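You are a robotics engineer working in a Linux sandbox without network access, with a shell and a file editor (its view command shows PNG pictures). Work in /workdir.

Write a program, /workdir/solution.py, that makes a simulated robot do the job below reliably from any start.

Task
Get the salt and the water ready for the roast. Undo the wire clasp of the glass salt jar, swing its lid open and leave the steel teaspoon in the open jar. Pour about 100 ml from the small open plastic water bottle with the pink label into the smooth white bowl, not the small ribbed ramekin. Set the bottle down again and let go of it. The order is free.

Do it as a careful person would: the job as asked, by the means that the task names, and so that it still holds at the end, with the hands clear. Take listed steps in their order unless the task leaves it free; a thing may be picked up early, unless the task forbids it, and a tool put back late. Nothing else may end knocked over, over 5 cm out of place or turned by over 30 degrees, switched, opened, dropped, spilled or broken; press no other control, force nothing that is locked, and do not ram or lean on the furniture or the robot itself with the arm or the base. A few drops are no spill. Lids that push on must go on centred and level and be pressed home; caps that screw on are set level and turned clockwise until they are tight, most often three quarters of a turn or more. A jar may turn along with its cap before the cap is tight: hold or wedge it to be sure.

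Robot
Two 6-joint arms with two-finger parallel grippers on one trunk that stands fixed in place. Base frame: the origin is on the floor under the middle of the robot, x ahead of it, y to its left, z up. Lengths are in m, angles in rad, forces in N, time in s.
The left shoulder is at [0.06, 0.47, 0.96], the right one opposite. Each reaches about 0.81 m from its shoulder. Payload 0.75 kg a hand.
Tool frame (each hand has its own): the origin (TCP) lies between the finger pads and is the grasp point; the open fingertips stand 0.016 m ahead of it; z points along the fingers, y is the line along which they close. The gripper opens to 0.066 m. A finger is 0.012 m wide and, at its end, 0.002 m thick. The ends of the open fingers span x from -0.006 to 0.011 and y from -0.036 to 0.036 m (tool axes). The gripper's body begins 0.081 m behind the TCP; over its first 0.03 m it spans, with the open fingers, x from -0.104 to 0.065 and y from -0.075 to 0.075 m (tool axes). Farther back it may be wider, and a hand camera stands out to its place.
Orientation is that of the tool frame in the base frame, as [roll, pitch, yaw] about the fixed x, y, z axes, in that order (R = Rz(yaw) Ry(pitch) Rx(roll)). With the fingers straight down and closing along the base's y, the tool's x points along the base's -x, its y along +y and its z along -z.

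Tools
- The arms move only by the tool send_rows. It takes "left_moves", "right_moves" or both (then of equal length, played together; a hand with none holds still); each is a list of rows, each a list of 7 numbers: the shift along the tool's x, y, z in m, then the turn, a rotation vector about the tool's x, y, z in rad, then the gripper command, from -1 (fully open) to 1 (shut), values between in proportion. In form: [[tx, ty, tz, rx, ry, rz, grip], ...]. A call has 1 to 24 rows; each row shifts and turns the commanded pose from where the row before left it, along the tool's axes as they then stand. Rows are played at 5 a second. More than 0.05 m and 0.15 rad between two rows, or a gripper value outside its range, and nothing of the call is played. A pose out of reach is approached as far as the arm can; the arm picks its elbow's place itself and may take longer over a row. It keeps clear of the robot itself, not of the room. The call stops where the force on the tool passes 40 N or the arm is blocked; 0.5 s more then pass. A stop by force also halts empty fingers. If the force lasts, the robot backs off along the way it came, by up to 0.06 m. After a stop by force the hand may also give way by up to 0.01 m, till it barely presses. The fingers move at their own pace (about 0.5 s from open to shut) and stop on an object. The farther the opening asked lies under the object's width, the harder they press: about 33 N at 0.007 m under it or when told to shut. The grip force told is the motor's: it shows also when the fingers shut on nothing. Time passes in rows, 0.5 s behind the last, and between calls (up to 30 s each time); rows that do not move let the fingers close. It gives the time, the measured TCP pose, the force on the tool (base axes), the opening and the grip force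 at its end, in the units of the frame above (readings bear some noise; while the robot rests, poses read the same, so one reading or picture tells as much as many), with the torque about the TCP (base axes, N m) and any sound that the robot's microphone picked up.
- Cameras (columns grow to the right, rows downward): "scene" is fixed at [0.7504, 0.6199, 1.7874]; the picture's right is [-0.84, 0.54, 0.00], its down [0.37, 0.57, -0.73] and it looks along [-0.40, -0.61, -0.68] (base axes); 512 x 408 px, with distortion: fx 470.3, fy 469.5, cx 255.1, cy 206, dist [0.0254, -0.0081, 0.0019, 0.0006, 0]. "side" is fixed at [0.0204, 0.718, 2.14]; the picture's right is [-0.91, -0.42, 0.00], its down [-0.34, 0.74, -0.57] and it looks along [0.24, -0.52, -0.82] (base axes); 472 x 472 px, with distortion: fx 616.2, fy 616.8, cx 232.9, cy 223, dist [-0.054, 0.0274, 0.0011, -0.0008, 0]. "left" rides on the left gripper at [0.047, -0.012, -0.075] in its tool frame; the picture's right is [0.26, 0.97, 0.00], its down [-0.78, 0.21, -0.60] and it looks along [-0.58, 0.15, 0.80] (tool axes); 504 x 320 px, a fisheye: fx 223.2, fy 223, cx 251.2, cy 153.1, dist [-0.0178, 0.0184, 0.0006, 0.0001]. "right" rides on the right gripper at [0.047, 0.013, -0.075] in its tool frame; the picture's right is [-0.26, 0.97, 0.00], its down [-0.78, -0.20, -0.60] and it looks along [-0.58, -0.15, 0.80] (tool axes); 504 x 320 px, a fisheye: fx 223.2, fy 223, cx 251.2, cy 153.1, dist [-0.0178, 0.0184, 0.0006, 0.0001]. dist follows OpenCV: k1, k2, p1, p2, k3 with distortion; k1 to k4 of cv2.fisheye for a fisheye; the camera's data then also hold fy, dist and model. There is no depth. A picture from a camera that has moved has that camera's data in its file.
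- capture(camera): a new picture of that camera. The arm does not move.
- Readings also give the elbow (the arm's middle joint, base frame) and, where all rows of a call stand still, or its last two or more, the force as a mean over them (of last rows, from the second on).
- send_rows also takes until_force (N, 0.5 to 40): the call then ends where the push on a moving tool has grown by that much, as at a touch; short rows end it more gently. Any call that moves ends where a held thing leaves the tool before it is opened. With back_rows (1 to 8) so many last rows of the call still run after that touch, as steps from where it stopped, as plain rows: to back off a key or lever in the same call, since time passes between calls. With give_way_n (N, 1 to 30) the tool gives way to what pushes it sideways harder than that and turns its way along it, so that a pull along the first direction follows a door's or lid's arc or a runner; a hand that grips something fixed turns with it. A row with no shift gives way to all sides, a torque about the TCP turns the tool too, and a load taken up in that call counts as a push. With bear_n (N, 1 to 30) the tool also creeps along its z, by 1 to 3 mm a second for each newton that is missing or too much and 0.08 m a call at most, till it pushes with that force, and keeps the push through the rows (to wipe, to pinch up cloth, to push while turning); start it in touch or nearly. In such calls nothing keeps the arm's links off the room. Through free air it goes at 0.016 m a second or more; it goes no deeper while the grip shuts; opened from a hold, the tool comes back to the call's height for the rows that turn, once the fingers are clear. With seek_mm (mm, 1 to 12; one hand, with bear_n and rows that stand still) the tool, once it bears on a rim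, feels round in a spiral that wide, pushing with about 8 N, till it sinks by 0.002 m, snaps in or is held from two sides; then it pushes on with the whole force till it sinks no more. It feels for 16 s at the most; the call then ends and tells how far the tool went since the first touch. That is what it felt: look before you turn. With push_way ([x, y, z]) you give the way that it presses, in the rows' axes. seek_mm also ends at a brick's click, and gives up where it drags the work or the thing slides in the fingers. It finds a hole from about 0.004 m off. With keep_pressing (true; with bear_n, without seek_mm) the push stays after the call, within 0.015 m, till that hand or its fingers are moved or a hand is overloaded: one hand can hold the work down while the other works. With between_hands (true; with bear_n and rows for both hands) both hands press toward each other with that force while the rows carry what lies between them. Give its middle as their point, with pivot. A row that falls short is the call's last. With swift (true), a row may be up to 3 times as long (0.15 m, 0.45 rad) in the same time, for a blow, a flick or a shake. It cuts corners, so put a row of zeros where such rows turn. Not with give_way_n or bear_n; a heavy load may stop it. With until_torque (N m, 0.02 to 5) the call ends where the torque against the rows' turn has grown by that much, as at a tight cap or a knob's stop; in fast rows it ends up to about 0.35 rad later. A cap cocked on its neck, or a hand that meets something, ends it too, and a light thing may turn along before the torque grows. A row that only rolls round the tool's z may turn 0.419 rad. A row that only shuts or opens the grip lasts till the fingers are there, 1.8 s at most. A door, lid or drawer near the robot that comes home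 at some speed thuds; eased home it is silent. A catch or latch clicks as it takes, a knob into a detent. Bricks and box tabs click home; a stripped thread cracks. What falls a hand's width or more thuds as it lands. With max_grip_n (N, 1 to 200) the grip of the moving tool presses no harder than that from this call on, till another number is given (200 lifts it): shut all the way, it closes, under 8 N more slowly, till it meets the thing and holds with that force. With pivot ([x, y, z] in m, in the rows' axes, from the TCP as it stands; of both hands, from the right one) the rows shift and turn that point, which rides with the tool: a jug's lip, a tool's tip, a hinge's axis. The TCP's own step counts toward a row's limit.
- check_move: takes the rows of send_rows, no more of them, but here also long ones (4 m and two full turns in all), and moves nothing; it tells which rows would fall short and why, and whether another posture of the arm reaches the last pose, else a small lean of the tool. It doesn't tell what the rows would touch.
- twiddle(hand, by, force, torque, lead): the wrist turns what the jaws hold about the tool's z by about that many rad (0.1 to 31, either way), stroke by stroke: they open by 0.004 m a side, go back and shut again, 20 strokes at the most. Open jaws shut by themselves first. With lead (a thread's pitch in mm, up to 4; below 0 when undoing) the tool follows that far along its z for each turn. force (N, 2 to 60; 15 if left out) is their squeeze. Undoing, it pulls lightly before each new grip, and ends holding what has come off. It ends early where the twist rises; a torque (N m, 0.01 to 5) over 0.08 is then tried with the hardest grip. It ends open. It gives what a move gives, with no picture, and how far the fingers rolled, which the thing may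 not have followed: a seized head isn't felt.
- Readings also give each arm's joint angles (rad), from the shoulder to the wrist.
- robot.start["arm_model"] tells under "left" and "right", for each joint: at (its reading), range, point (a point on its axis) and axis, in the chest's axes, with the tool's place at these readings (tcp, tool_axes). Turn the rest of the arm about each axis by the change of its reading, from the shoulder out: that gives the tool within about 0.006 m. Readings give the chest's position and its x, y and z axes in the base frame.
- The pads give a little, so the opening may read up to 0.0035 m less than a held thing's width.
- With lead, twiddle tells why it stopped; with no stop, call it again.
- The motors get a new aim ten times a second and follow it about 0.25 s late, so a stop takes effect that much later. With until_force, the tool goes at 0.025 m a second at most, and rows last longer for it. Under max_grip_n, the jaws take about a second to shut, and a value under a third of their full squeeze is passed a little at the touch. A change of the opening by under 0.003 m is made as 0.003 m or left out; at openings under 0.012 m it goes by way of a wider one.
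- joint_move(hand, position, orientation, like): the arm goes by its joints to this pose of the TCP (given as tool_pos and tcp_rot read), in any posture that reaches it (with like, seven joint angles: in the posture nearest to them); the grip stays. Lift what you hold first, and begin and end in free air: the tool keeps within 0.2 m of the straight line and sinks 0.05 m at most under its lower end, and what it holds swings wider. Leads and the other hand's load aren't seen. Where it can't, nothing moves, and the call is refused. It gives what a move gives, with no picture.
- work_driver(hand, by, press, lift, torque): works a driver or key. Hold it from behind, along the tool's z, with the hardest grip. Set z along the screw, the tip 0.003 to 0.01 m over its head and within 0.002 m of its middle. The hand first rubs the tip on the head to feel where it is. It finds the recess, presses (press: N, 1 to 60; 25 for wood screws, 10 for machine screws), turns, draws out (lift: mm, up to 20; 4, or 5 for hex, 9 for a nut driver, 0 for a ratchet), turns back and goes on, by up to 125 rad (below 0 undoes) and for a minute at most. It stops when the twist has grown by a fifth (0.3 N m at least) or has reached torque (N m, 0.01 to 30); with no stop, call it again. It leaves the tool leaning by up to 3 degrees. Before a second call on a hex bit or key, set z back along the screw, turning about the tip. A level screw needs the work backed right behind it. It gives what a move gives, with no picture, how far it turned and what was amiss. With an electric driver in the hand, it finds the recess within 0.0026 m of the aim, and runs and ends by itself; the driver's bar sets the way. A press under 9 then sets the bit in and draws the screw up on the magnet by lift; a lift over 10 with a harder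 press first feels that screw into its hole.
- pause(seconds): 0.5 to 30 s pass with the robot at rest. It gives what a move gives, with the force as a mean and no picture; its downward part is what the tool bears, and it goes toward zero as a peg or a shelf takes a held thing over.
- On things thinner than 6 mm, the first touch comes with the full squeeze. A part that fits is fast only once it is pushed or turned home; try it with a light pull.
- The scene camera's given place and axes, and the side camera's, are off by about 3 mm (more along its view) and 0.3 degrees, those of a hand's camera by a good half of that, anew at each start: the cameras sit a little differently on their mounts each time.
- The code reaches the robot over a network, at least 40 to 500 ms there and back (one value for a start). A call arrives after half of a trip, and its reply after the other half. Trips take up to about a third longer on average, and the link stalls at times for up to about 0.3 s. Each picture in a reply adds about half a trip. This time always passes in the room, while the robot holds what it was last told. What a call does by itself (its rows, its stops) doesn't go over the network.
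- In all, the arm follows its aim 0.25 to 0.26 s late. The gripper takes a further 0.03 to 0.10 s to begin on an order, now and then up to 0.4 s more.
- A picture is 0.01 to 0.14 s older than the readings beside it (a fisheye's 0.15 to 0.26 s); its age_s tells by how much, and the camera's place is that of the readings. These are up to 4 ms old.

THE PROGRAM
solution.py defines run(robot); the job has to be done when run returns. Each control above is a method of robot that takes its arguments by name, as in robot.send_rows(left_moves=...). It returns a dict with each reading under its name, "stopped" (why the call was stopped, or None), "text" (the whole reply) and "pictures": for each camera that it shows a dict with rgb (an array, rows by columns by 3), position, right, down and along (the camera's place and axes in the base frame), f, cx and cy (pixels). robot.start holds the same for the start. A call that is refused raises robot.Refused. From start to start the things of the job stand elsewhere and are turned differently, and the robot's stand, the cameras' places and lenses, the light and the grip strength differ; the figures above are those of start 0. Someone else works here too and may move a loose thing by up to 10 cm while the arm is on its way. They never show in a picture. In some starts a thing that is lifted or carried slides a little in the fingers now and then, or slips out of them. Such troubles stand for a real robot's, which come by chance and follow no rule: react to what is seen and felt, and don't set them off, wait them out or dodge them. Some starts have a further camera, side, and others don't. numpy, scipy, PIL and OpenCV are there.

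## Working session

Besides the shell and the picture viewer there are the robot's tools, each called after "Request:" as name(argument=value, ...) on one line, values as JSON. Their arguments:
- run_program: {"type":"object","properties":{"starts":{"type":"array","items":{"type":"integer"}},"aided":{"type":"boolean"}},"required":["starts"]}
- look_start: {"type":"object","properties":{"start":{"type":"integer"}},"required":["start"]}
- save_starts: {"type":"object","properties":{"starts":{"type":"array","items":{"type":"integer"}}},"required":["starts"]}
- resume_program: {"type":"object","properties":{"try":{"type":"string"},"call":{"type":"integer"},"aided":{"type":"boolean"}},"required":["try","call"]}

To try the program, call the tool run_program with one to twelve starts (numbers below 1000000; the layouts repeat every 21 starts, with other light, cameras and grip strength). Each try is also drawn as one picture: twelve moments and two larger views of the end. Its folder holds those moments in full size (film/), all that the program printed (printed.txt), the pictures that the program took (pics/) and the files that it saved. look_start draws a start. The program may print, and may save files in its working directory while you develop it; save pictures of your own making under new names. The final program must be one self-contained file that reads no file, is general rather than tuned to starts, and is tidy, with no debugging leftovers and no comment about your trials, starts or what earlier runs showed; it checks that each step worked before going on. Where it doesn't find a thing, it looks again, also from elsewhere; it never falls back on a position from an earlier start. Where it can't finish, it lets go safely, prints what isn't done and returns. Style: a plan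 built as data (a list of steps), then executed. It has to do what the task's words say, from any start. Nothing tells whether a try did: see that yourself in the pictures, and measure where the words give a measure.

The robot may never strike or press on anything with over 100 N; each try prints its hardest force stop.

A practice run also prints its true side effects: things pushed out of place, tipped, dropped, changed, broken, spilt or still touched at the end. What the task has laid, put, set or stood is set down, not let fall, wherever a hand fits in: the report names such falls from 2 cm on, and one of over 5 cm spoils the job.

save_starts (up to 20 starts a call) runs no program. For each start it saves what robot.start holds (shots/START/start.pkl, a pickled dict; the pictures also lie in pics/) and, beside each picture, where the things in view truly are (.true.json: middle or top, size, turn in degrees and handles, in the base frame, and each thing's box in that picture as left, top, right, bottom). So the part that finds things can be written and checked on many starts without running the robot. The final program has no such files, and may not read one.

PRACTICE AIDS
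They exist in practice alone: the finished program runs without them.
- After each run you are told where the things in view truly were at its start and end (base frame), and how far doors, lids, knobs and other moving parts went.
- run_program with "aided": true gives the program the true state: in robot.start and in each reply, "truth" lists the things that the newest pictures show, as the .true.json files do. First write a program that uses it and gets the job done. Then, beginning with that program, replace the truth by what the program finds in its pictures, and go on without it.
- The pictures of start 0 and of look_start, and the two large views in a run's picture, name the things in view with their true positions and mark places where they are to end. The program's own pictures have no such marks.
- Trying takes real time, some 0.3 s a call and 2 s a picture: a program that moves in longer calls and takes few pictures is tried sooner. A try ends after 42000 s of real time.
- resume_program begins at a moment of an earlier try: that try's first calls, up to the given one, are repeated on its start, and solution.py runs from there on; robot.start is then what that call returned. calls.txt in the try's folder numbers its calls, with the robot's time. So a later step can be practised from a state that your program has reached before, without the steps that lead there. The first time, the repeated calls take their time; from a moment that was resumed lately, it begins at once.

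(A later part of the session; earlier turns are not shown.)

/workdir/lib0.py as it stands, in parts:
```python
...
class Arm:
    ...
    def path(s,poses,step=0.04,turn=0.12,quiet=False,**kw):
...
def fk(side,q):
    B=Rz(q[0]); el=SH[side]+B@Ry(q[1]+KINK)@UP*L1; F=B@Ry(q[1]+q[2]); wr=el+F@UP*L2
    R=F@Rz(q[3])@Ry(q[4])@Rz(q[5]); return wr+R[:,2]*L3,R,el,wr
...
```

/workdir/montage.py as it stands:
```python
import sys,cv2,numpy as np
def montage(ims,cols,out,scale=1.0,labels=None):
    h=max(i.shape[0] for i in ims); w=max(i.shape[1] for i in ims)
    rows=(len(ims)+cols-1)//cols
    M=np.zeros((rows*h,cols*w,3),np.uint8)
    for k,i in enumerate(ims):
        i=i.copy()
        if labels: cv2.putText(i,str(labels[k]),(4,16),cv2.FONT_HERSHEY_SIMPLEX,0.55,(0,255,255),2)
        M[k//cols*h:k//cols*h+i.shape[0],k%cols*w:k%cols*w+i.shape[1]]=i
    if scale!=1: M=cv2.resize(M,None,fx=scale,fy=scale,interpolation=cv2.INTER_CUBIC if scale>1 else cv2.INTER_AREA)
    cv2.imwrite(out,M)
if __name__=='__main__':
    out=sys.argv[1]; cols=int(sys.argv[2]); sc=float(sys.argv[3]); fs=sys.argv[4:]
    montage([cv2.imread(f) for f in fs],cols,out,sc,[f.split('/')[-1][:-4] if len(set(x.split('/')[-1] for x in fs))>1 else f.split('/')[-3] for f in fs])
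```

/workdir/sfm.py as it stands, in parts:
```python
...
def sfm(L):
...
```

```bash
cd /workdir
mkdir -p src; cat > src/a_geom.py <<'E'
"""Open the salt jar, stand the teaspoon in it and pour 100 ml of water into the white bowl."""
import itertools

import cv2
import numpy as np
from scipy import ndimage
from scipy.optimize import least_squares
from scipy.spatial.transform import Rotation

# ---------------------------------------------------------------- geometry

UP = np.array([0.0, 0.0, 1.0])
TABLE = 0.89


def unit(v):
    v = np.asarray(v, float)
    return v / np.linalg.norm(v, axis=-1, keepdims=True)


def rot(vector):
    return Rotation.from_rotvec(vector).as_matrix()


def rotvec(matrix):
    return Rotation.from_matrix(matrix).as_rotvec()


def rot_y(a):
    c, s = np.cos(a), np.sin(a)
    return np.array([[c, 0, s], [0, 1, 0], [-s, 0, c]])


def rot_z(a):
    c, s = np.cos(a), np.sin(a)
    return np.array([[c, -s, 0], [s, c, 0], [0, 0, 1]])


def heading(a):
    return np.stack([np.cos(a), np.sin(a), np.zeros_like(a)], -1)


def bearing(v):
    return np.arctan2(v[..., 1], v[..., 0])


def wrap(a):
    return (a + np.pi) % (2 * np.pi) - np.pi


def at_height(xy, z):
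    return np.array([xy[0], xy[1], z])


def tilted(azimuth, tilt, roll=0.0):
    """Tool axes with the fingers tilted from straight down toward the azimuth, then rolled."""
    return rot_z(azimuth) @ rot_y(np.pi - tilt) @ rot_z(roll)


def circle(centre, radius, z, n=48):
    return at_height(centre, z) + radius * heading(np.arange(n) * 2 * np.pi / n)


# ---------------------------------------------------------------- kinematics
# Joints: waist, shoulder, elbow, forearm roll, wrist pitch, wrist roll, signed as on the right arm.

SHOULDER = {"left": np.array([0.06, 0.47, 0.96]), "right": np.array([0.06, -0.47, 0.96])}
JOINT_SIGN = {"left": np.array([-1, 1, 1, -1, 1, -1]), "right": np.ones(6)}
UPPER_ARM, FOREARM, HAND, UPPER_ARM_KINK = 0.3058, 0.3, 0.2, 0.1959
JOINT_LOW = np.array([-3.054, -1.815, 0.035, -3.054, -1.832, -3.054])
JOINT_HIGH = np.array([3.054, 1.221, 3.106, 3.054, 2.199, 3.054])


def links(side, q):
    """Elbow, wrist, TCP and tool axes at the joint angles q."""
    waist = rot_z(q[0])
    elbow = SHOULDER[side] + UPPER_ARM * waist @ rot_y(q[1] + UPPER_ARM_KINK)[:, 2]
    forearm = waist @ rot_y(q[1] + q[2])
    wrist = elbow + FOREARM * forearm[:, 2]
    axes = forearm @ rot_z(q[3]) @ rot_y(q[4]) @ rot_z(q[5])
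    return elbow, wrist, wrist + HAND * axes[:, 2], axes


def forward(side, q):
    return links(side, q)[2:]


def postures(side, p, axes, margin=0.0):
    """All joint angles, at least margin inside their ranges, that put the tool at this pose."""
    w = p - HAND * axes[:, 2] - SHOULDER[side]
    d = np.linalg.norm(w)
    if not 0.1 < d < UPPER_ARM + FOREARM:
        return []
    waist, lean = bearing(w), np.arctan2(np.hypot(w[0], w[1]), w[2])
    upper = lean - np.arccos((UPPER_ARM**2 + d * d - FOREARM**2) / (2 * UPPER_ARM * d))
    lower = lean + np.arccos((FOREARM**2 + d * d - UPPER_ARM**2) / (2 * FOREARM * d))
    m = (rot_z(waist) @ rot_y(lower)).T @ axes
    shoulder = upper - UPPER_ARM_KINK
    found = [np.array([waist, shoulder, lower - shoulder, np.arctan2(s * m[1, 2], s * m[0, 2]),
                       s * np.arccos(np.clip(m[2, 2], -1, 1)), np.arctan2(s * m[2, 1], -s * m[2, 0])])
             for s in (1, -1)]
    return [q for q in found if (q > JOINT_LOW + margin).all() and (q < JOINT_HIGH - margin).all()]


def posture_near(side, p, axes, like, margin=0.0):
    return min(postures(side, p, axes, margin), key=lambda q: np.abs(q - like).sum(), default=None)


# ---------------------------------------------------------------- cameras

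class View:
    """One picture with its lens and the place that it was taken from."""

    def __init__(self, picture, name, joints=None):
        self.name, self.joints, self.rgb = name, joints, np.asarray(picture["rgb"])
        u, _, vt = np.linalg.svd(np.column_stack([picture[k] for k in ("right", "down", "along")]))
        self.told = np.array(picture["position"], float), u @ vt
        self.p, self.axes = self.told
        self.fisheye = picture.get("model") == "fisheye"
        self.focus = np.array([picture["f"], picture.get("fy", picture["f"])], float)
        self.centre = np.array([picture["cx"], picture["cy"]], float)
        self.dist = np.array(picture.get("dist", np.zeros(5)), float)
        self.free = np.ones(self.rgb.shape[:2], np.uint8)

    def _stretch(self, angle):
        return np.polyval([*self.dist[3::-1], 1.0], angle * angle)

    def project(self, points):
        v = (np.asarray(points, float) - self.p) @ self.axes
        if self.fisheye:
            r = np.hypot(v[..., 0], v[..., 1]) + 1e-12
            angle = np.minimum(np.arctan2(r, v[..., 2]), 1.6)
            return v[..., :2] * (angle * self._stretch(angle) / r)[..., None] * self.focus + self.centre
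        x, y = (np.clip(v[..., i] / np.maximum(v[..., 2], 1e-6), -1.2, 1.2) for i in (0, 1))
        k1, k2, p1, p2, k3 = self.dist
        r2 = x * x + y * y
        gain = 1 + r2 * (k1 + r2 * (k2 + r2 * k3))
        return np.stack([x * gain + 2 * p1 * x * y + p2 * (r2 + 2 * x * x),
                         y * gain + 2 * p2 * x * y + p1 * (r2 + 2 * y * y)], -1) * self.focus + self.centre

    def sights(self, pixels):
        """Unit rays through the pixels, in the camera's own axes."""
        m = (np.asarray(pixels, float) - self.centre) / self.focus
        if self.fisheye:
            angle = r = np.linalg.norm(m, axis=-1, keepdims=True) + 1e-12
            for _ in range(8):
                angle = r / self._stretch(angle)
            return np.concatenate([m * np.sin(angle) / r, np.cos(angle)], -1)
        m = cv2.undistortPoints(m.reshape(-1, 1, 2), np.eye(3), self.dist).reshape(m.shape)
        return unit(np.concatenate([m, np.ones_like(m[..., :1])], -1))

    def rays(self, pixels):
        return self.sights(pixels) @ self.axes.T

    def at_level(self, pixels, z):
        rays = self.rays(pixels)
        return self.p + rays * ((z - self.p[2]) / rays[..., 2:])
E
cat > t5.py <<'E'
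import sys; sys.path.insert(0,'src')
from a_geom import *
import pickle
from montage import montage
# hand-camera mount and finger silhouette in tool coords
np.set_printoptions(precision=4,suppress=True)
for s in range(0,21,4):
    st=pickle.load(open(f'shots/{s}/start.pkl','rb'))
    for side in('left','right'):
        v=View(st['pictures'][side],side); tp=np.array(st[side+'_tool_pos']); tR=Rotation.from_euler('xyz',st[side+'_tcp_rot']).as_matrix()
        print(s,side,tR.T@(v.p-tp),(tR.T@v.axes).T.ravel(),v.focus,v.centre,v.rgb.shape)
ims=[]
for run in('004_start0','004_start4'):
  L=pickle.load(open(f'runs/{run}/log.pkl','rb'))
  for side in('left','right'):
    E=[e for e in L if e['cam']==side]
    g=np.percentile(np.stack([e['pic']['rgb'] for e in E]),70,axis=0).astype(np.uint8)
    e=E[3]; v=View(e['pic'],side); a=e['arm']; tp=np.array(a[side+'_tool_pos']); tR=Rotation.from_euler('xyz',a[side+'_tcp_rot']).as_matrix()
    im=cv2.resize(np.uint8(255*(g[...,::-1]/255)**.6),None,fx=1.5,fy=1.5)
    for sy in(1,-1):
      for x,y,z in((-.006,.033,.016),(.006,.033,.016),(.011,.033,.016),(0,.033,0)):
        u=v.project(tp+tR@[x,sy*y,z]); cv2.circle(im,tuple(np.int32((u+.5)*1.5)),2,(0,0,255),-1)
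    ims.append(im)
montage(ims,2,'v/a.png')
E
python3 t5.py
```

```text
0 left [ 0.0473 -0.0122 -0.0759] [ 0.2564  0.9666 -0.0003 -0.7764  0.2057 -0.5958 -0.5758  0.153   0.8032] [223.2 223. ] [251.2 153.1] (320, 504, 3)
0 right [ 0.048   0.0129 -0.0755] [-0.2548  0.967   0.001  -0.7766 -0.204  -0.5961 -0.5762 -0.1526  0.8029] [223.2 223. ] [251.2 153.1] (320, 504, 3)
4 left [ 0.047  -0.0128 -0.0757] [ 0.2564  0.9666 -0.0006 -0.7756  0.2054 -0.5969 -0.5768  0.1535  0.8023] [223.2 223. ] [251.2 153.1] (320, 504, 3)
4 right [ 0.0464  0.0117 -0.0757] [-0.2565  0.9666  0.0002 -0.7761 -0.2058 -0.5961 -0.5761 -0.153   0.8029] [223.2 223. ] [251.2 153.1] (320, 504, 3)
8 left [ 0.0475 -0.0126 -0.076 ] [ 0.2576  0.9662  0.0001 -0.774   0.2065 -0.5985 -0.5784  0.1541  0.8011] [223.2 223. ] [251.2 153.1] (320, 504, 3)
8 right [ 0.0478  0.0115 -0.0755] [-0.2554  0.9668 -0.0005 -0.7745 -0.205  -0.5984 -0.5787 -0.1524  0.8012] [223.2 223. ] [251.2 153.1] (320, 504, 3)
12 left [ 0.0475 -0.0129 -0.0757] [ 0.2561  0.9667 -0.0005 -0.7759  0.2052 -0.5965 -0.5766  0.1531  0.8026] [223.2 223. ] [251.2 153.1] (320, 504, 3)
12 right [ 0.0473  0.0117 -0.0756] [-0.2559  0.9667  0.0011 -0.7764 -0.2048 -0.5961 -0.576  -0.1533  0.8029] [223.2 223. ] [251.2 153.1] (320, 504, 3)
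16 left [ 0.047  -0.0126 -0.0757] [ 0.2539  0.9672 -0.0017 -0.7762  0.2027 -0.597  -0.5771  0.1529  0.8022] [223.2 223. ] [251.2 153.1] (320, 504, 3)
16 right [ 0.0479  0.0122 -0.0756] [-0.2569  0.9664 -0.0002 -0.7764 -0.2065 -0.5954 -0.5755 -0.1528  0.8034] [223.2 223. ] [251.2 153.1] (320, 504, 3)
20 left [ 0.047  -0.0125 -0.0753] [ 0.2576  0.9662 -0.0008 -0.7764  0.2065 -0.5955 -0.5752  0.154   0.8034] [223.2 223. ] [251.2 153.1] (320, 504, 3)
20 right [ 0.0479  0.0123 -0.0755] [-0.2549  0.967  -0.0007 -0.7762 -0.205  -0.5963 -0.5767 -0.1515  0.8028] [223.2 223. ] [251.2 153.1] (320, 504, 3)
```

View /workdir/v/a.png

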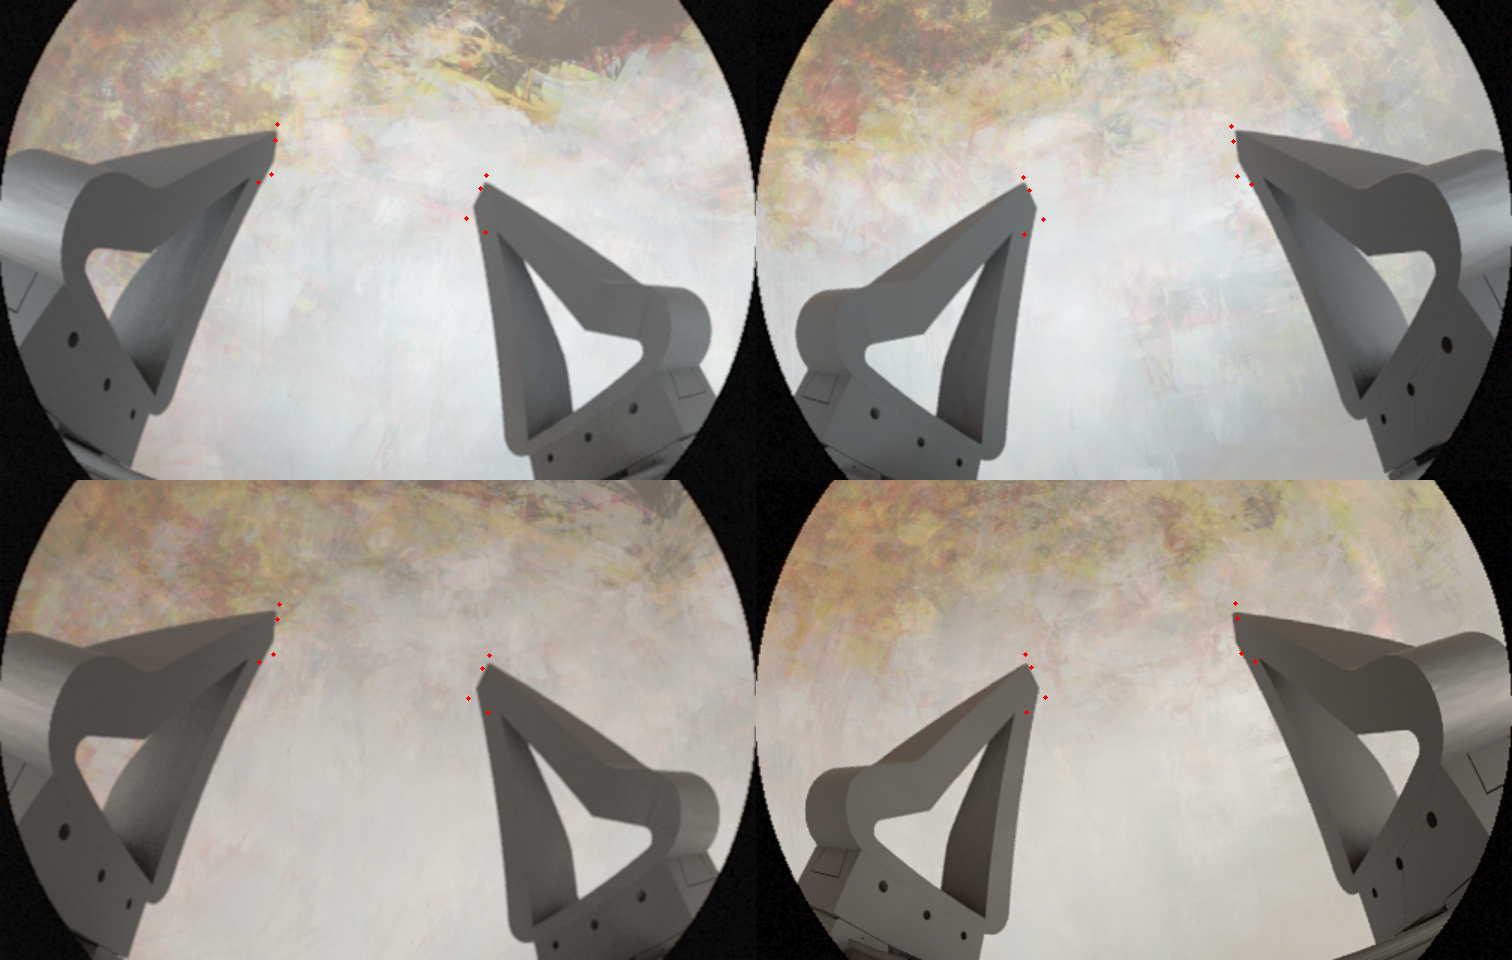

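```bash
cd /workdir; cat > src/b_arm.py <<'E'
# ---------------------------------------------------------------- arms

OPEN, SHUT, WIDEST = -1.0, 1.0, 0.066
HALF_PLAY = np.array([0.002, 0.012, 0.009, 0.003, 0.006, 0.003])  # joint lag that friction causes
SAG = np.array([0.0, 0.007, 0.004, 0.0, 0.003, 0.0])


class Trouble(Exception):
    """A step could not be done."""


def opening(gap):
    return float(np.clip(1 - 2 * gap / WIDEST, OPEN, SHUT))


def between(start, end, step, turn):
    """Poses on the straight way from start (left out) to end."""
    (p, a), (goal, b) = start, end
    twist = rotvec(a.T @ b)
    n = max(1, int(np.ceil(max(np.linalg.norm(goal - p) / step, np.linalg.norm(twist) / turn))))
    return [(p + (goal - p) * t, a @ rot(twist * t)) for t in np.arange(1, n + 1) / n]


class Arm:
    """One arm, steered in true joint angles: its readings plus the offsets that calibration finds."""

    def __init__(self, robot, side):
        self.robot, self.side, self.reply = robot, side, robot.start
        self.offset, self.mount = np.zeros(6), np.zeros(6)
        self.grip = OPEN
        self.way = np.zeros(6)
        self.trim = -SAG
        self.goal = self.readings()
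        self.aim = forward(side, self.goal)

    def read(self, name):
        return self.reply[f"{self.side}_{name}"]

    def readings(self):
        return np.delete(np.array(self.read("joint angles"), float), 2) * JOINT_SIGN[self.side]

    def joints(self):
        return self.readings() + self.offset

    def pose(self):
        return forward(self.side, self.joints())

    def target(self):
        """The pose that the arm was last sent to."""
        return forward(self.side, self.goal + self.offset)

    def _rows(self, q):
        """Rows that lead the commanded pose to the readings q, with friction and sag made up for."""
        step = q - self.goal
        self.way = np.where(np.abs(step) > 0.001, np.sign(step), self.way)
        self.goal = q
        order = np.clip(q + self.trim + self.way * HALF_PLAY, JOINT_LOW + 0.02, JOINT_HIGH - 0.02)
        rows = []
        for p, axes in between(self.aim, forward(self.side, order), 0.049, 0.148):
            rows.append([*self.aim[1].T @ (p - self.aim[0]), *rotvec(self.aim[1].T @ axes), self.grip])
            self.aim = p, axes
        return rows

    def play(self, path, rest=1, **options):
        """Go through true joint angles, about one a row. Returns why it stopped, or None."""
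        rows = [row for q in path for row in self._rows(q - self.offset)]
        rows += [[0.0] * 6 + [self.grip]] * rest
        for part in np.array_split(np.array(rows), -(-len(rows) // 24)):
            self.reply = self.robot.send_rows(**{f"{self.side}_moves": part.tolist()}, **options)
            if self.reply["stopped"]:
                self.goal, self.way = self.readings(), np.zeros(6)
                self.aim = forward(self.side, self.goal + self.trim)
                return self.reply["stopped"]
        return None

    def path_through(self, poses, step=0.02, turn=0.08):
        q, start, path = self.goal + self.offset, self.target(), []
        for end in poses:
            for p, axes in between(start, end, step, turn):
                last, q = q, posture_near(self.side, p, axes, q)
                if q is None or np.abs(q - last).max() > 0.6:
                    raise Trouble(f"the {self.side} arm cannot follow the way")
                path.append(q)
            start = end
        return path

    def follow(self, poses, step=0.02, turn=0.08, **options):
        return self.play(self.path_through(poses, step, turn), **options)

    def swing(self, q):
        """Go to q by the joints, through free air."""
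        start = self.goal + self.offset
        fine = [forward(self.side, start + (q - start) * t) for t in np.linspace(0, 1, 13)]
        n = max(max(np.linalg.norm(a[0] - b[0]) / 0.035, np.linalg.norm(rotvec(a[1].T @ b[1])) / 0.11) * 12
                for a, b in zip(fine, fine[1:]))
        n = int(np.ceil(max(n, np.abs(q - start).max() / 0.14, 1)))
        stopped = self.play([start + (q - start) * t for t in np.arange(1, n + 1) / n])
        if stopped:
            raise Trouble(f"the {self.side} arm was stopped on its way: {stopped}")
        self.learn()

    def learn(self):
        """In free air, take what the arm misses its goal by into the trim."""
        self.trim = np.clip(self.trim + self.goal - self.readings(), -0.08, 0.08)
        self.goal = self.readings()

    def settle(self, p, axes, within=0.0012, tries=4):
        """Close in on a nearby pose in free air."""
        for _ in range(tries):
            self.learn()
            now = self.pose()
            if np.linalg.norm(now[0] - p) < within and np.linalg.norm(rotvec(now[1].T @ axes)) < 0.012:
                break
            self.follow([(p, axes)])
        else:
            self.learn()

    def move(self, p, axes=None, step=0.02, within=0.0012):
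        """Go straight to a pose through free air."""
        axes = self.target()[1] if axes is None else axes
        stopped = self.follow([(p, axes)], step)
        if stopped:
            raise Trouble(f"the {self.side} hand was stopped on its way: {stopped}")
        self.settle(p, axes, within)

    def set_grip(self, grip, rows=3, **options):
        self.grip = grip
        self.play([], rest=rows, **options)
        return self.read("finger_gap")


E
cat > src/c_calib.py <<'E'
# ---------------------------------------------------------------- self-calibration

# What the open fingers hide of the right hand's picture, in focal lengths from its centre.
FINGER_SHADOWS = ([(-0.33, -0.19), (-0.25, -0.07), (-0.33, 0.65), (-0.36, 1.2), (-1.6, 1.2), (-1.6, 0.2),
                   (-1.0, 0.12), (-0.72, 0.11)],
                  [(0.27, -0.34), (0.29, -0.19), (0.61, 0.56), (0.8, 1.2), (1.6, 1.2), (1.6, -0.3),
                   (1.0, -0.29), (0.85, -0.25)])
OFFSET_SPREAD = np.radians([0.4, 0.4, 0.4, 3.0, 3.0, 3.0])
MOUNT_SPREAD = np.array([0.0015, 0.0015, 0.003, 0.003, 0.003, 0.003])


def mask_hand(view):
    """Leave only what the lens shows beside the open fingers."""
    view.free[:] = 0
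    cv2.circle(view.free, tuple(np.int32(view.centre)), int(1.09 * view.focus[0]), 1, -1)
    mirror = [1 if view.name == "right" else -1, 1]
    for outline in FINGER_SHADOWS:
        cv2.fillPoly(view.free, [np.int32(np.array(outline) * mirror * view.focus + view.centre)], 0)


def true_camera(view, offset, mount):
    read_p, read_axes = forward(view.name, view.joints)
    true_p, true_axes = forward(view.name, view.joints + offset)
    change = true_axes @ read_axes.T
    axes = change @ view.told[1]
    return true_p + change @ (view.told[0] - read_p) + axes @ mount[:3], axes @ rot(mount[3:])


def features(view):
    grey = cv2.cvtColor(view.rgb, cv2.COLOR_RGB2GRAY)
    points, looks = cv2.SIFT_create(1200, contrastThreshold=0.012).detectAndCompute(grey, view.free)
    if len(points) < 20:
        return np.zeros((0, 3)), np.zeros((0, 128))
    return view.sights(np.array([k.pt for k in points]) - 0.25), np.sqrt(looks / looks.sum(1, keepdims=True))


def common_sights(a, b, features_a, features_b):
    """Sights of the same spots in two views."""
    (sights_a, looks_a), (sights_b, looks_b) = features_a, features_b
    if min(len(sights_a), len(sights_b)) == 0:
        return sights_a[:0], sights_b[:0]
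    alike = looks_a @ looks_b.T
    planes = unit(np.cross(a.p - b.p, sights_b @ b.axes.T))
    alike[np.abs(sights_a @ a.axes.T @ planes.T) > 0.2] = 0
    each, best, back = np.arange(len(alike)), alike.argmax(1), alike.argmax(0)
    first = alike[each, best]
    alike[each, best] = 0
    keep = (back[best] == each) & (1 - first < 0.6 * (1 - alike.max(1)))
    return sights_a[keep], sights_b[best[keep]]


def calibrate(arm, views):
    """Find the arm's joint offsets from spots that its camera saw from several places."""
    found = [features(v) for v in views]
    pairs = [(i, j, *common_sights(views[i], views[j], found[i], found[j]))
             for i, j in itertools.combinations(range(len(views)), 2)
             if np.linalg.norm(views[i].p - views[j].p) > 0.03]
    pairs = [(i, j, a[::1 + len(a) // 80], b[::1 + len(a) // 80]) for i, j, a, b in pairs if len(a) >= 12]
    if len(pairs) < 4:
        raise Trouble(f"the {arm.side} camera sees too little to calibrate the arm")
    spread = np.r_[OFFSET_SPREAD, MOUNT_SPREAD]

    def misses(x):
        cameras = [true_camera(v, *np.split(x * spread, 2)) for v in views]
        out = []
        for i, j, a, b in pairs:
            line = unit(cameras[i][0] - cameras[j][0])
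            across_a, across_b = np.cross(line, a @ cameras[i][1].T), np.cross(line, b @ cameras[j][1].T)
            size = np.sqrt((across_a**2).sum(1) + (across_b**2).sum(1))
            out.append(np.cross(across_a, across_b) @ line / size)
        return np.concatenate(out)

    def cost(x, scale):
        e = misses(x) / scale
        return np.r_[np.sign(e) * np.sqrt(np.log1p(e * e)) / 3, x]

    x = np.r_[arm.offset, arm.mount] / spread
    for scale in (0.03, 0.01, 0.004, 0.0025):
        x = least_squares(cost, x, args=(scale,), max_nfev=15).x
    arm.offset, arm.mount = np.split(x * spread, 2)
    for view in views:
        view.p, view.axes = true_camera(view, arm.offset, arm.mount)
    return np.median(np.abs(misses(x)))


E
cat > src/dev.py <<'E'
import pickle, time
np.set_printoptions(precision=4, suppress=True, linewidth=170)
LOG=[]
def thing(rep,name):
    for t in rep.get('truth') or []:
        if t['name']==name: return t
def snap(arm_or_robot,name,tag=''):
    arm=arm_or_robot if isinstance(arm_or_robot,Arm) else None
    robot=arm.robot if arm else arm_or_robot
    rep=robot.capture(camera=name); pic=rep['pictures'][name]
    v=View(pic,name,arm.readings() if arm and name==arm.side else None)
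    if v.joints is not None:
        mask_hand(v); v.p,v.axes=true_camera(v,arm.offset,arm.mount)
    v.tag=tag; v.truth=rep.get('truth'); v.gap=arm.read('finger_gap') if arm else None
    LOG.append(v)
    return v
def dump():
    pickle.dump([dict(v.__dict__) for v in LOG],open('views.pkl','wb'))
SURVEY=[((0.30,-0.36,1.18),55,10),((0.42,-0.30,1.18),75,25),((0.40,-0.16,1.18),70,25),((0.33,-0.20,1.23),45,20),((0.32,-0.08,1.18),30,15),((0.20,-0.08,1.20),10,30),((0.20,-0.22,1.17),35,15),((0.22,-0.34,1.22),25,35)]
def survey(arm):
    m=1 if arm.side=='right' else -1; vs=[]
    for p,az,t in SURVEY:
        q=posture_near(arm.side,np.array(p)*[1,m,1],tilted(np.radians(az)*m,np.radians(t)),arm.joints(),0.03)
        arm.swing(q); vs.append(snap(arm,arm.side,'survey'))
        if VERB: print('miss mrad',((arm.joints()-q)*1e3).round(),'trim',(arm.trim*1e3).round())
    t=time.time(); e=calibrate(arm,vs); print(arm.side,'calib',np.degrees(arm.offset).round(2),(arm.mount*1e3).round(1),'px',e*223,'s',time.time()-t)
    return vs
VERB=False
def show(arm,tag=''):
    p,R=arm.pose(); print(tag,arm.side[0],'t',arm.reply['time'],'p',p,'F',arm.read('contact_force'),'gap',arm.read('finger_gap'),arm.read('grasp_force'),'stop',arm.reply['stopped'],{k:v for k,v in arm.reply.items() if 'sound' in k or 'hear' in k})
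def jarstate(rep):
    j,c,l=[thing(rep,n) for n in('salt jar','wire clasp','salt jar lid')]
    return f"jar {j and (j['centre'],j['yaw'],j['tilt'])} clasp {c and c['now']} lid {l and l['now']}"
def look_pose(side,eye,target,az):
    """tool pose that puts the camera at eye with target in the free wedge; az = azimuth of the tool's -x"""
    d=unit(np.array(target)-eye); tilt=np.arccos(-d[2])-np.radians(27)
    R=tilted(az,tilt); return eye-R@np.array([0.0474,0.0123*(1 if side=='right' else -1),-0.0757]),R
E
cat > mk.sh <<'E'
#!/bin/bash
# usage: mk.sh exp.py  -> solution.py from src modules + dev helpers + experiment
cat src/[a-c]_*.py $2 src/dev.py $1 > solution.py
E
chmod +x mk.sh
cat > e3.py <<'E'
def run(robot):
    global VERB
    VERB=True
    R=Arm(robot,'right'); L=Arm(robot,'left')
    T={t['name']:t for t in robot.start['truth']}
    jar=np.array(T['salt jar']['centre']); cl=np.array(T['wire clasp']['handles'][0]); ca=bearing(cl-jar)
    bot=np.array(T['water bottle']['centre'])
    survey(L)
    # bottle close-ups
    az=bearing(bot-SHOULDER['left'])
    for d,h,t in ((0.10,1.10,45),(0.10,1.0,55),(0.06,0.99,55)):
        P=at_height(bot-heading(az)*d,h); Q=tilted(az,np.radians(t))
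        if h>1.05: L.swing(posture_near('left',P,Q,L.joints()))
        L.move(P,Q); print('err',(L.pose()[0]-P)*1e3); snap(L,'left','bottle')
    L.move(at_height(bot-heading(az)*.1,1.12))
    L.swing(posture_near('left',np.array([.25,.47,1.18]),tilted(0,0),L.joints()))
    survey(R)
    for da,d,h,t in ((0,0.0,1.12,0),(0,0.03,1.08,0),(0,0.06,1.07,10),(0,0.075,1.03,25),(0.9,0.07,1.07,10),(0.9,0.08,1.05,25),(1.57,0.07,1.07,15),(-0.9,0.07,1.07,10)):
        az=ca+np.pi+da
        P=at_height(jar-heading(az)*d,h); Q=tilted(az,np.radians(t))
        if da==1.57: P=P+heading(ca)*0.03
        q=posture_near('right',P,Q,R.joints(),0.03)
        if q is None: print('no',da,d); continue
        R.move(R.target()[0]*[1,1,0]+[0,0,1.11],within=0.01)
        R.swing(posture_near('right',at_height(P,1.11),Q,R.joints()))
        n=R.reply['time']; R.move(P,Q); print('err',(R.pose()[0]-P)*1e3,R.reply['time']-n); snap(R,'right','jar')
    R.move(R.target()[0]*[1,1,0]+[0,0,1.11],within=0.01)
    dump()
E
./mk.sh e3.py
```

```text
(no output)
```

Request:
run_program(starts=[0], aided=true)

```text
start 0: the program ran to its end; ended at 116 s after 104 calls; force stops 0; side effects: none; picture: runs/005_start0/film.png
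truly, at the start (base frame, m): wire clasp middle [0.324, -0.158, 1.029], turned to 0.0 degrees (shut 0.0, open 150.0); salt jar lid middle [0.381, -0.154, 1.03], turned to -0.0 degrees (shut 0.0, open 125.0); teaspoon middle [0.372, 0.078, 0.897], turned 45.0 degrees; salt jar middle [0.381, -0.154, 0.954], turned -86.0 degrees; water bottle middle [0.371, 0.182, 0.971], turned 89.0 degrees; white bowl middle [0.687, -0.089, 0.925], turned -69.0 degrees; potato chunk middle [0.331, -0.418, 0.963], turned -29.0 degrees; rosemary sprig middle [0.371, -0.397, 0.959], turned 14.0 degrees; potato chunk middle [0.271, -0.449, 0.97], turned -120.0 degrees; rosemary sprig middle [0.372, -0.428, 0.966], turned -92.0 degrees; potato chunk middle [0.366, -0.397, 0.931], turned -54.0 degrees; potato chunk middle [0.291, -0.434, 0.936], turned 79.0 degrees; green pepper strip middle [0.415, -0.368, 0.939], turned 179.0 degrees; potato chunk middle [0.327, -0.418, 0.93], turned 132.0 degrees; potato chunk middle [0.404, -0.387, 0.939], turned 109.0 degrees; water bottle cap middle [0.45, 0.27, 0.898], turned -180.0 degrees
truly, at the end (base frame, m): wire clasp middle [0.324, -0.158, 1.029], turned to 0.0 degrees (shut 0.0, open 150.0); salt jar lid middle [0.381, -0.154, 1.03], turned to -0.0 degrees (shut 0.0, open 125.0); teaspoon middle [0.372, 0.078, 0.897], turned 45.0 degrees; salt jar middle [0.381, -0.154, 0.954], turned -86.0 degrees; water bottle middle [0.371, 0.182, 0.971], turned 89.0 degrees; white bowl middle [0.687, -0.089, 0.925], turned -69.0 degrees; green pepper strip middle [0.415, -0.368, 0.939], turned 179.0 degrees; rosemary sprig middle [0.497, -0.353, 0.966], turned 134.0 degrees; rosemary sprig middle [0.371, -0.397, 0.959], turned 14.0 degrees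; potato chunk middle [0.462, -0.362, 0.931], turned -125.0 degrees; red onion slice middle [0.536, -0.316, 0.938], turned -153.0 degrees; potato chunk middle [0.366, -0.397, 0.931], turned -54.0 degrees; potato chunk middle [0.404, -0.387, 0.939], turned 109.0 degrees; orange pepper strip middle [0.461, -0.378, 0.948], turned 161.0 degrees; potato chunk middle [0.504, -0.334, 0.923], turned 114.0 degrees; potato chunk middle [0.331, -0.418, 0.963], turned -29.0 degrees
truly, parts that move: wire clasp turns from 0 (shut) to 150 (open) degrees: 0 at the start, 0 to 0 on the way, 0 at the end; salt jar lid turns from 0 (shut) to 125 (open) degrees: -0 at the start, -0 to -0 on the way, -0 at the end; cutlery drawer slides from 0 (shut) to 400 (open) mm: 0 at the start, 0 to 0 on the way, 0 at the end
miss mrad [-3.  3. -8.  3. -6. -1.] trim [  3. -10.   4.  -3.   3.   1.]
miss mrad [ -1.   3. -10.   7.  10.  -6.] trim [  5. -13.  14. -10.  -7.   7.]
miss mrad [ 6.  2.  3. -4.  2.  8.] trim [ -1. -14.  11.  -6.  -9.  -0.]
miss mrad [-9.  2. 14.  7. -7. -3.] trim [  7. -17.  -3. -13.  -2.   3.]
miss mrad [ 6. -7.  0. -7. -1.  6.] trim [  1. -10.  -3.  -6.  -1.  -3.]
miss mrad [ 1. 14.  4. -1. -3.  1.] trim [  0. -24.  -7.  -5.   2.  -4.]
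miss mrad [-14. -14.   3.  10.  -1. -13.] trim [ 15. -10. -10. -15.   3.   9.]
miss mrad [-5. -8. -7.  2.  5. -1.] trim [ 20.  -1.  -3. -16.  -2.  10.]
left calib [ 0.   -0.08 -0.14  0.12  2.06 -1.72] [ 0.5  0.1 -0.9  0.6  0.6  0.2] px 0.9655853386707465 s 1.7570276260375977
err [-0.5108 -0.3649 -0.4026]
err [-0.8584 -1.9103  1.3007]
err [-0.1383  0.869   0.6348]
miss mrad [-8. -8.  2.  6. -4. -5.] trim [ 8.  1. -6. -6.  1.  5.]
miss mrad [-1.  6. -4.  0.  2.  2.] trim [ 8. -5. -2. -6. -1.  3.]
miss mrad [ 4. -5.  6. -3. -7.  1.] trim [ 4.  1. -8. -3.  6.  1.]
miss mrad [-0.  7. -3. -2. 10. -0.] trim [ 5. -7. -5. -1. -4.  1.]
miss mrad [  7.   7. -17.  -7.   8.  -0.] trim [ -2. -14.  12.   6. -12.   1.]
miss mrad [  1.   0.  18.  -1. -21.   4.] trim [ -3. -14.  -6.   7.   9.  -3.]
miss mrad [  5. -14.   1.   1.   4.   3.] trim [-9.  0. -7.  6.  5. -6.]
miss mrad [ 5. -6. -2. -3.  7.  1.] trim [-14.   7.  -5.   8.  -2.  -7.]
right calib [ 0.    0.14  0.05  2.5  -2.55 -0.19] [ 0.2  0.3 -1.3 -0.9  0.  -0. ] px 0.8143658721850784 s 1.344961166381836
err [ 0.8733 -0.3188  0.0906] 4.799999999999997
err [-0.2514 -0.0201  0.29  ] 1.1999999999999957
err [ 1.1102 -1.6732 -0.0705] 5.0
err [-0.225  -0.1357  0.4601] 5.3999999999999915
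err [-0.62   -0.5967 -0.0241] 4.200000000000003
err [ 0.3858 -0.3305  0.5401] 5.200000000000003
err [ 0.5744  0.1262 -1.0298] 2.299999999999997
err [-0.1196 -0.3277  0.4781] 2.0999999999999943
```

```bash
cd /workdir; cat > dv.py <<'E'
import sys,glob,re
src=''.join(open(f).read() for f in sorted(glob.glob('/workdir/src/[a-y]_*.py')))
exec(compile(src,'src','exec'))
import pickle
from montage import montage
np.set_printoptions(precision=4,suppress=True,linewidth=170)
def load(run):
    out=[]
    for d in pickle.load(open(f'/workdir/runs/{run}/views.pkl','rb')):
        v=View.__new__(View); v.__dict__.update(d); out.append(v)
    return out
def tr(v,name):
    for t in v.truth or []:
        if t['name']==name: return t
def virtual(v,target,size=0.2,px=400,up=UP):
    """upright perspective crop around target; returns image and a projector"""
    z=unit(target-v.p); x=unit(np.cross(z,up)); y=np.cross(z,x); d=np.linalg.norm(target-v.p)
    g=(np.arange(px)-px/2+.5)*size/px
    P=target+g[None,:,None]*x+g[:,None,None]*y
    u=v.project(P).astype(np.float32)
    im=cv2.remap(np.ascontiguousarray(v.rgb[...,::-1]),u[...,0],u[...,1],cv2.INTER_CUBIC)
    def pr(X):
        w=np.asarray(X)-v.p; return np.stack([w@x,w@y],-1)/(w@z)[...,None]*d*px/size+px/2-.5
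    return im,pr
def poly(im,u,col=(0,255,0),closed=True): cv2.polylines(im,[np.int32(u*16)],closed,col,1,cv2.LINE_AA,4)
def dots(im,u,col=(0,0,255),r=2):
    for p in np.reshape(u,(-1,2)): cv2.circle(im,tuple(np.int32(p*16)),r*16,col,-1,cv2.LINE_AA,4)
E
cat > t6.py <<'E'
from dv import *
V=load('005_start0'); ims=[]
for v in V:
    if v.tag=='jar':
        j=np.array([.381,-.154,1.01]); im,pr=virtual(v,j,0.17,500)
        dots(im,pr(np.array([[0.321, -0.158, 1.045],[0.325, -0.158, 1.003],[0.435,-.15,1.023],[0.335, -0.157, 1.033]])))
        ims.append(im)
montage(ims[:6]+ims[6:],3,'v/a.png')
ims=[]
for v in V:
    if v.tag=='bottle':
        b=np.array([0.371, 0.182, 0.971]); im,pr=virtual(v,b,0.22,500)
        poly(im,pr(circle(b,.029,.89)));poly(im,pr(circle(b,.014,1.053))); ims.append(im)
montage(ims,3,'v/b.png')
E
python3 t6.py
```

```text
(no output)
```

View /workdir/v/a.png

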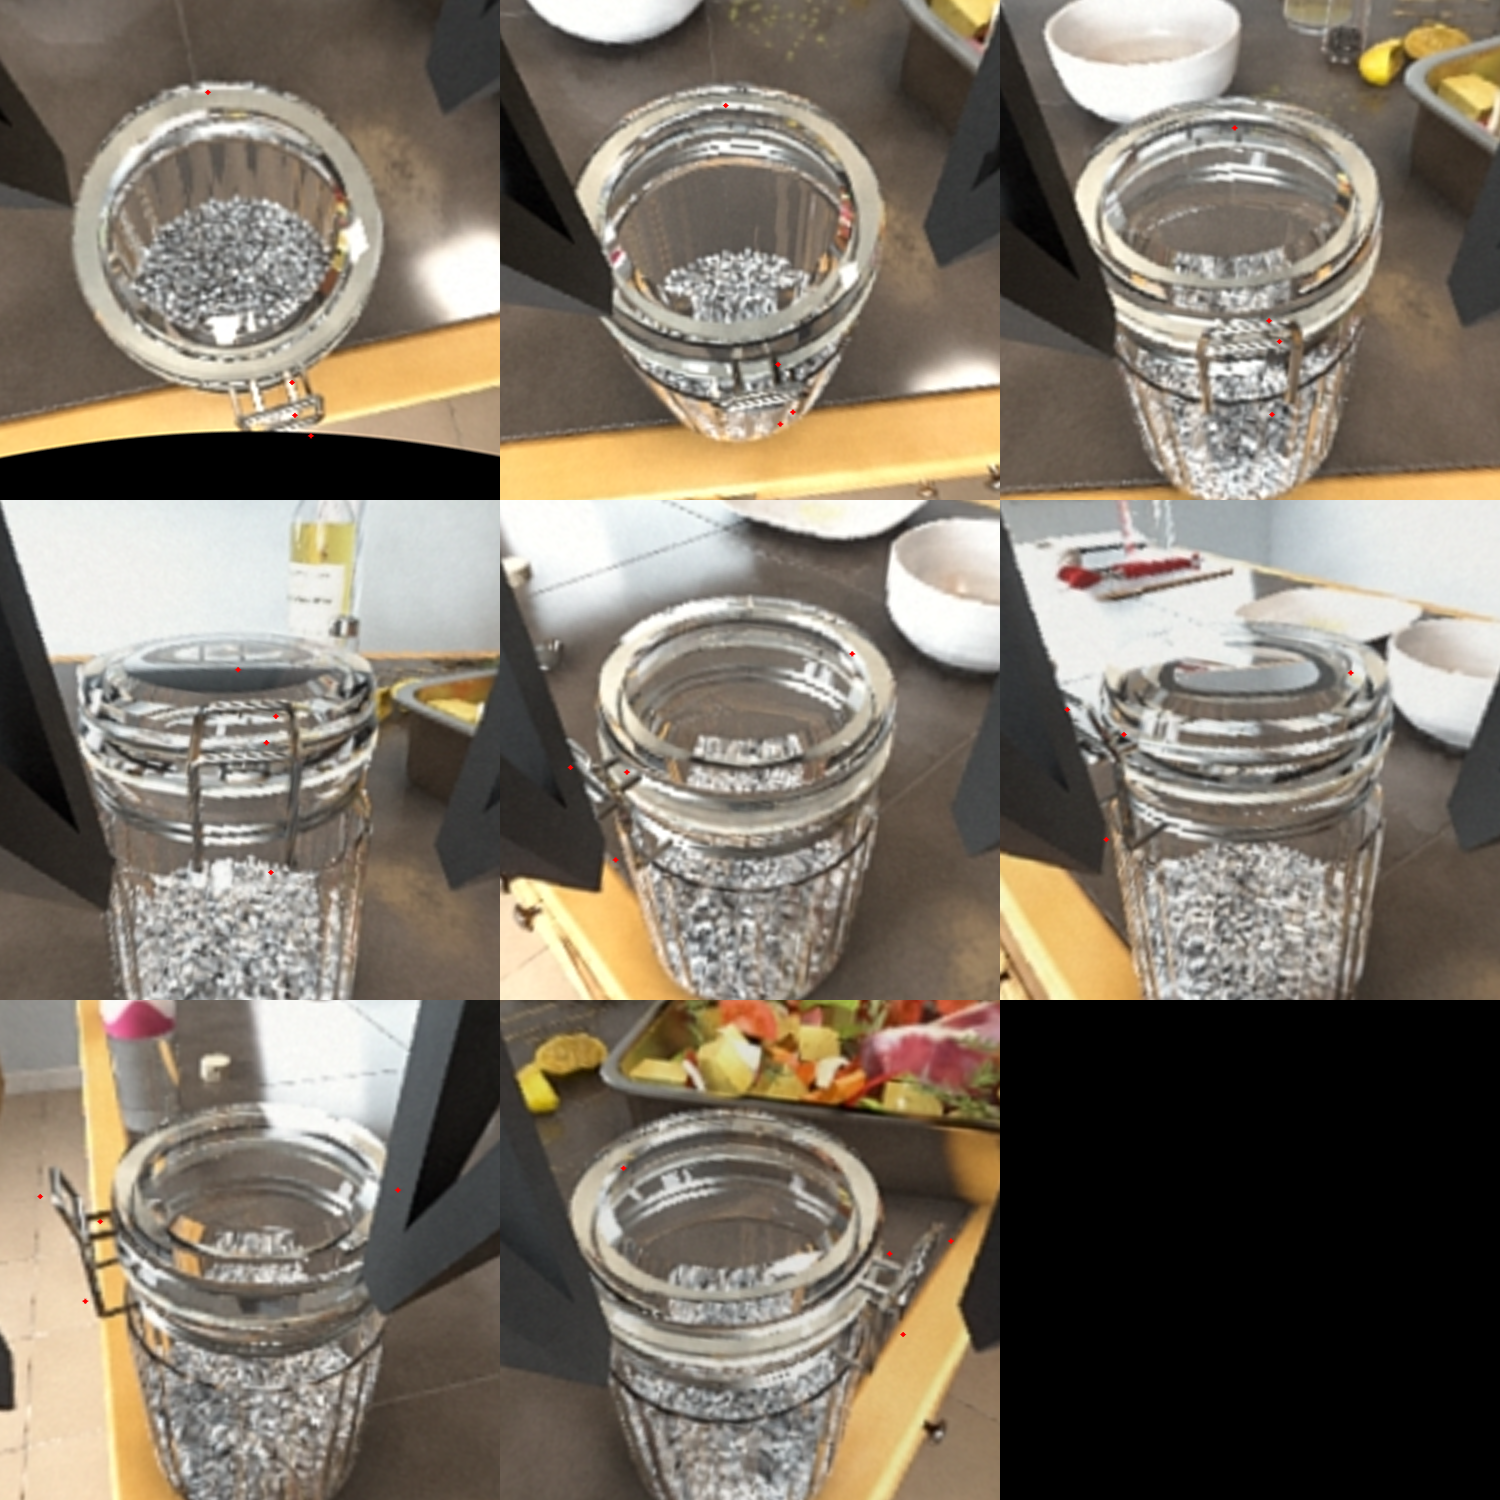

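View /workdir/v/b.png

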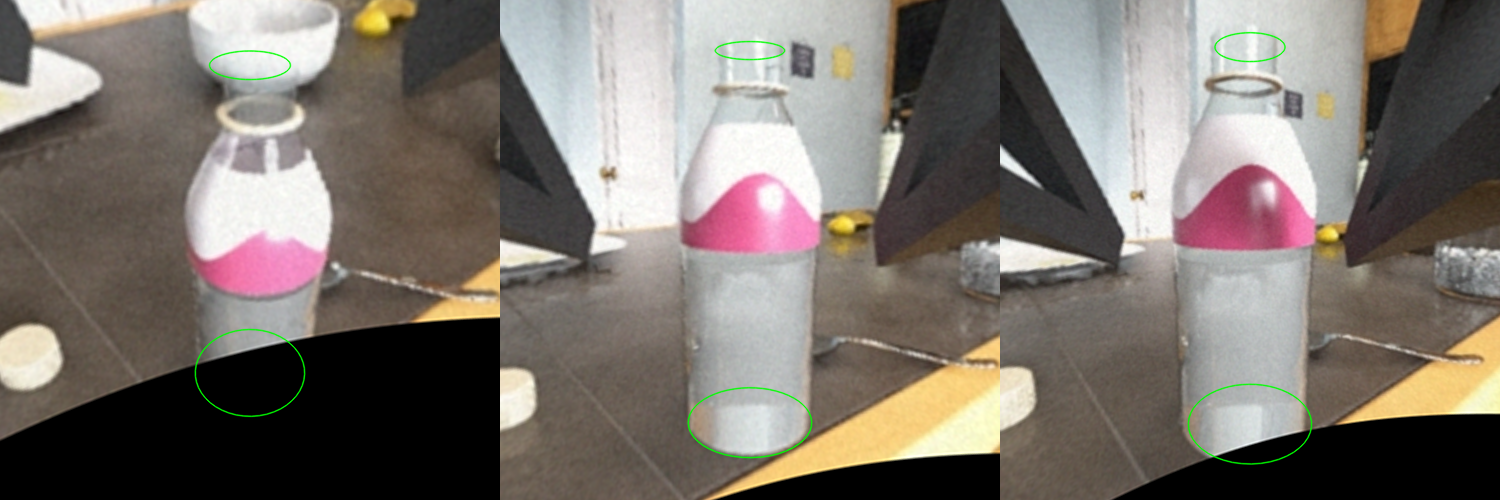

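```bash
cd /workdir; cat > t7.py <<'E'
from dv import *
import json
ims=[];lab=[]
for s in range(21):
    st=pickle.load(open(f'shots/{s}/start.pkl','rb'))
    T={t['name']:t for t in json.load(open(f'shots/{s}/pics/000_scene.true.json'))['things']}
    b=np.array(T['water bottle']['centre'])
    vs=[View(st['pictures'][c],c) for c in('scene','side') if c in st['pictures']]
    v=max(vs,key=lambda v:v.focus[0]/np.linalg.norm(v.p-b))
    im,pr=virtual(v,b,0.2,380); im=im[:,90:-90]; im=np.uint8(np.clip(im*(150/np.percentile(im,90)),0,255))
    ims.append(np.ascontiguousarray(im)); lab.append(s)
montage(ims,7,'v/a.png',1,lab)
E
python3 t7.py
```

```text
(no output)
```

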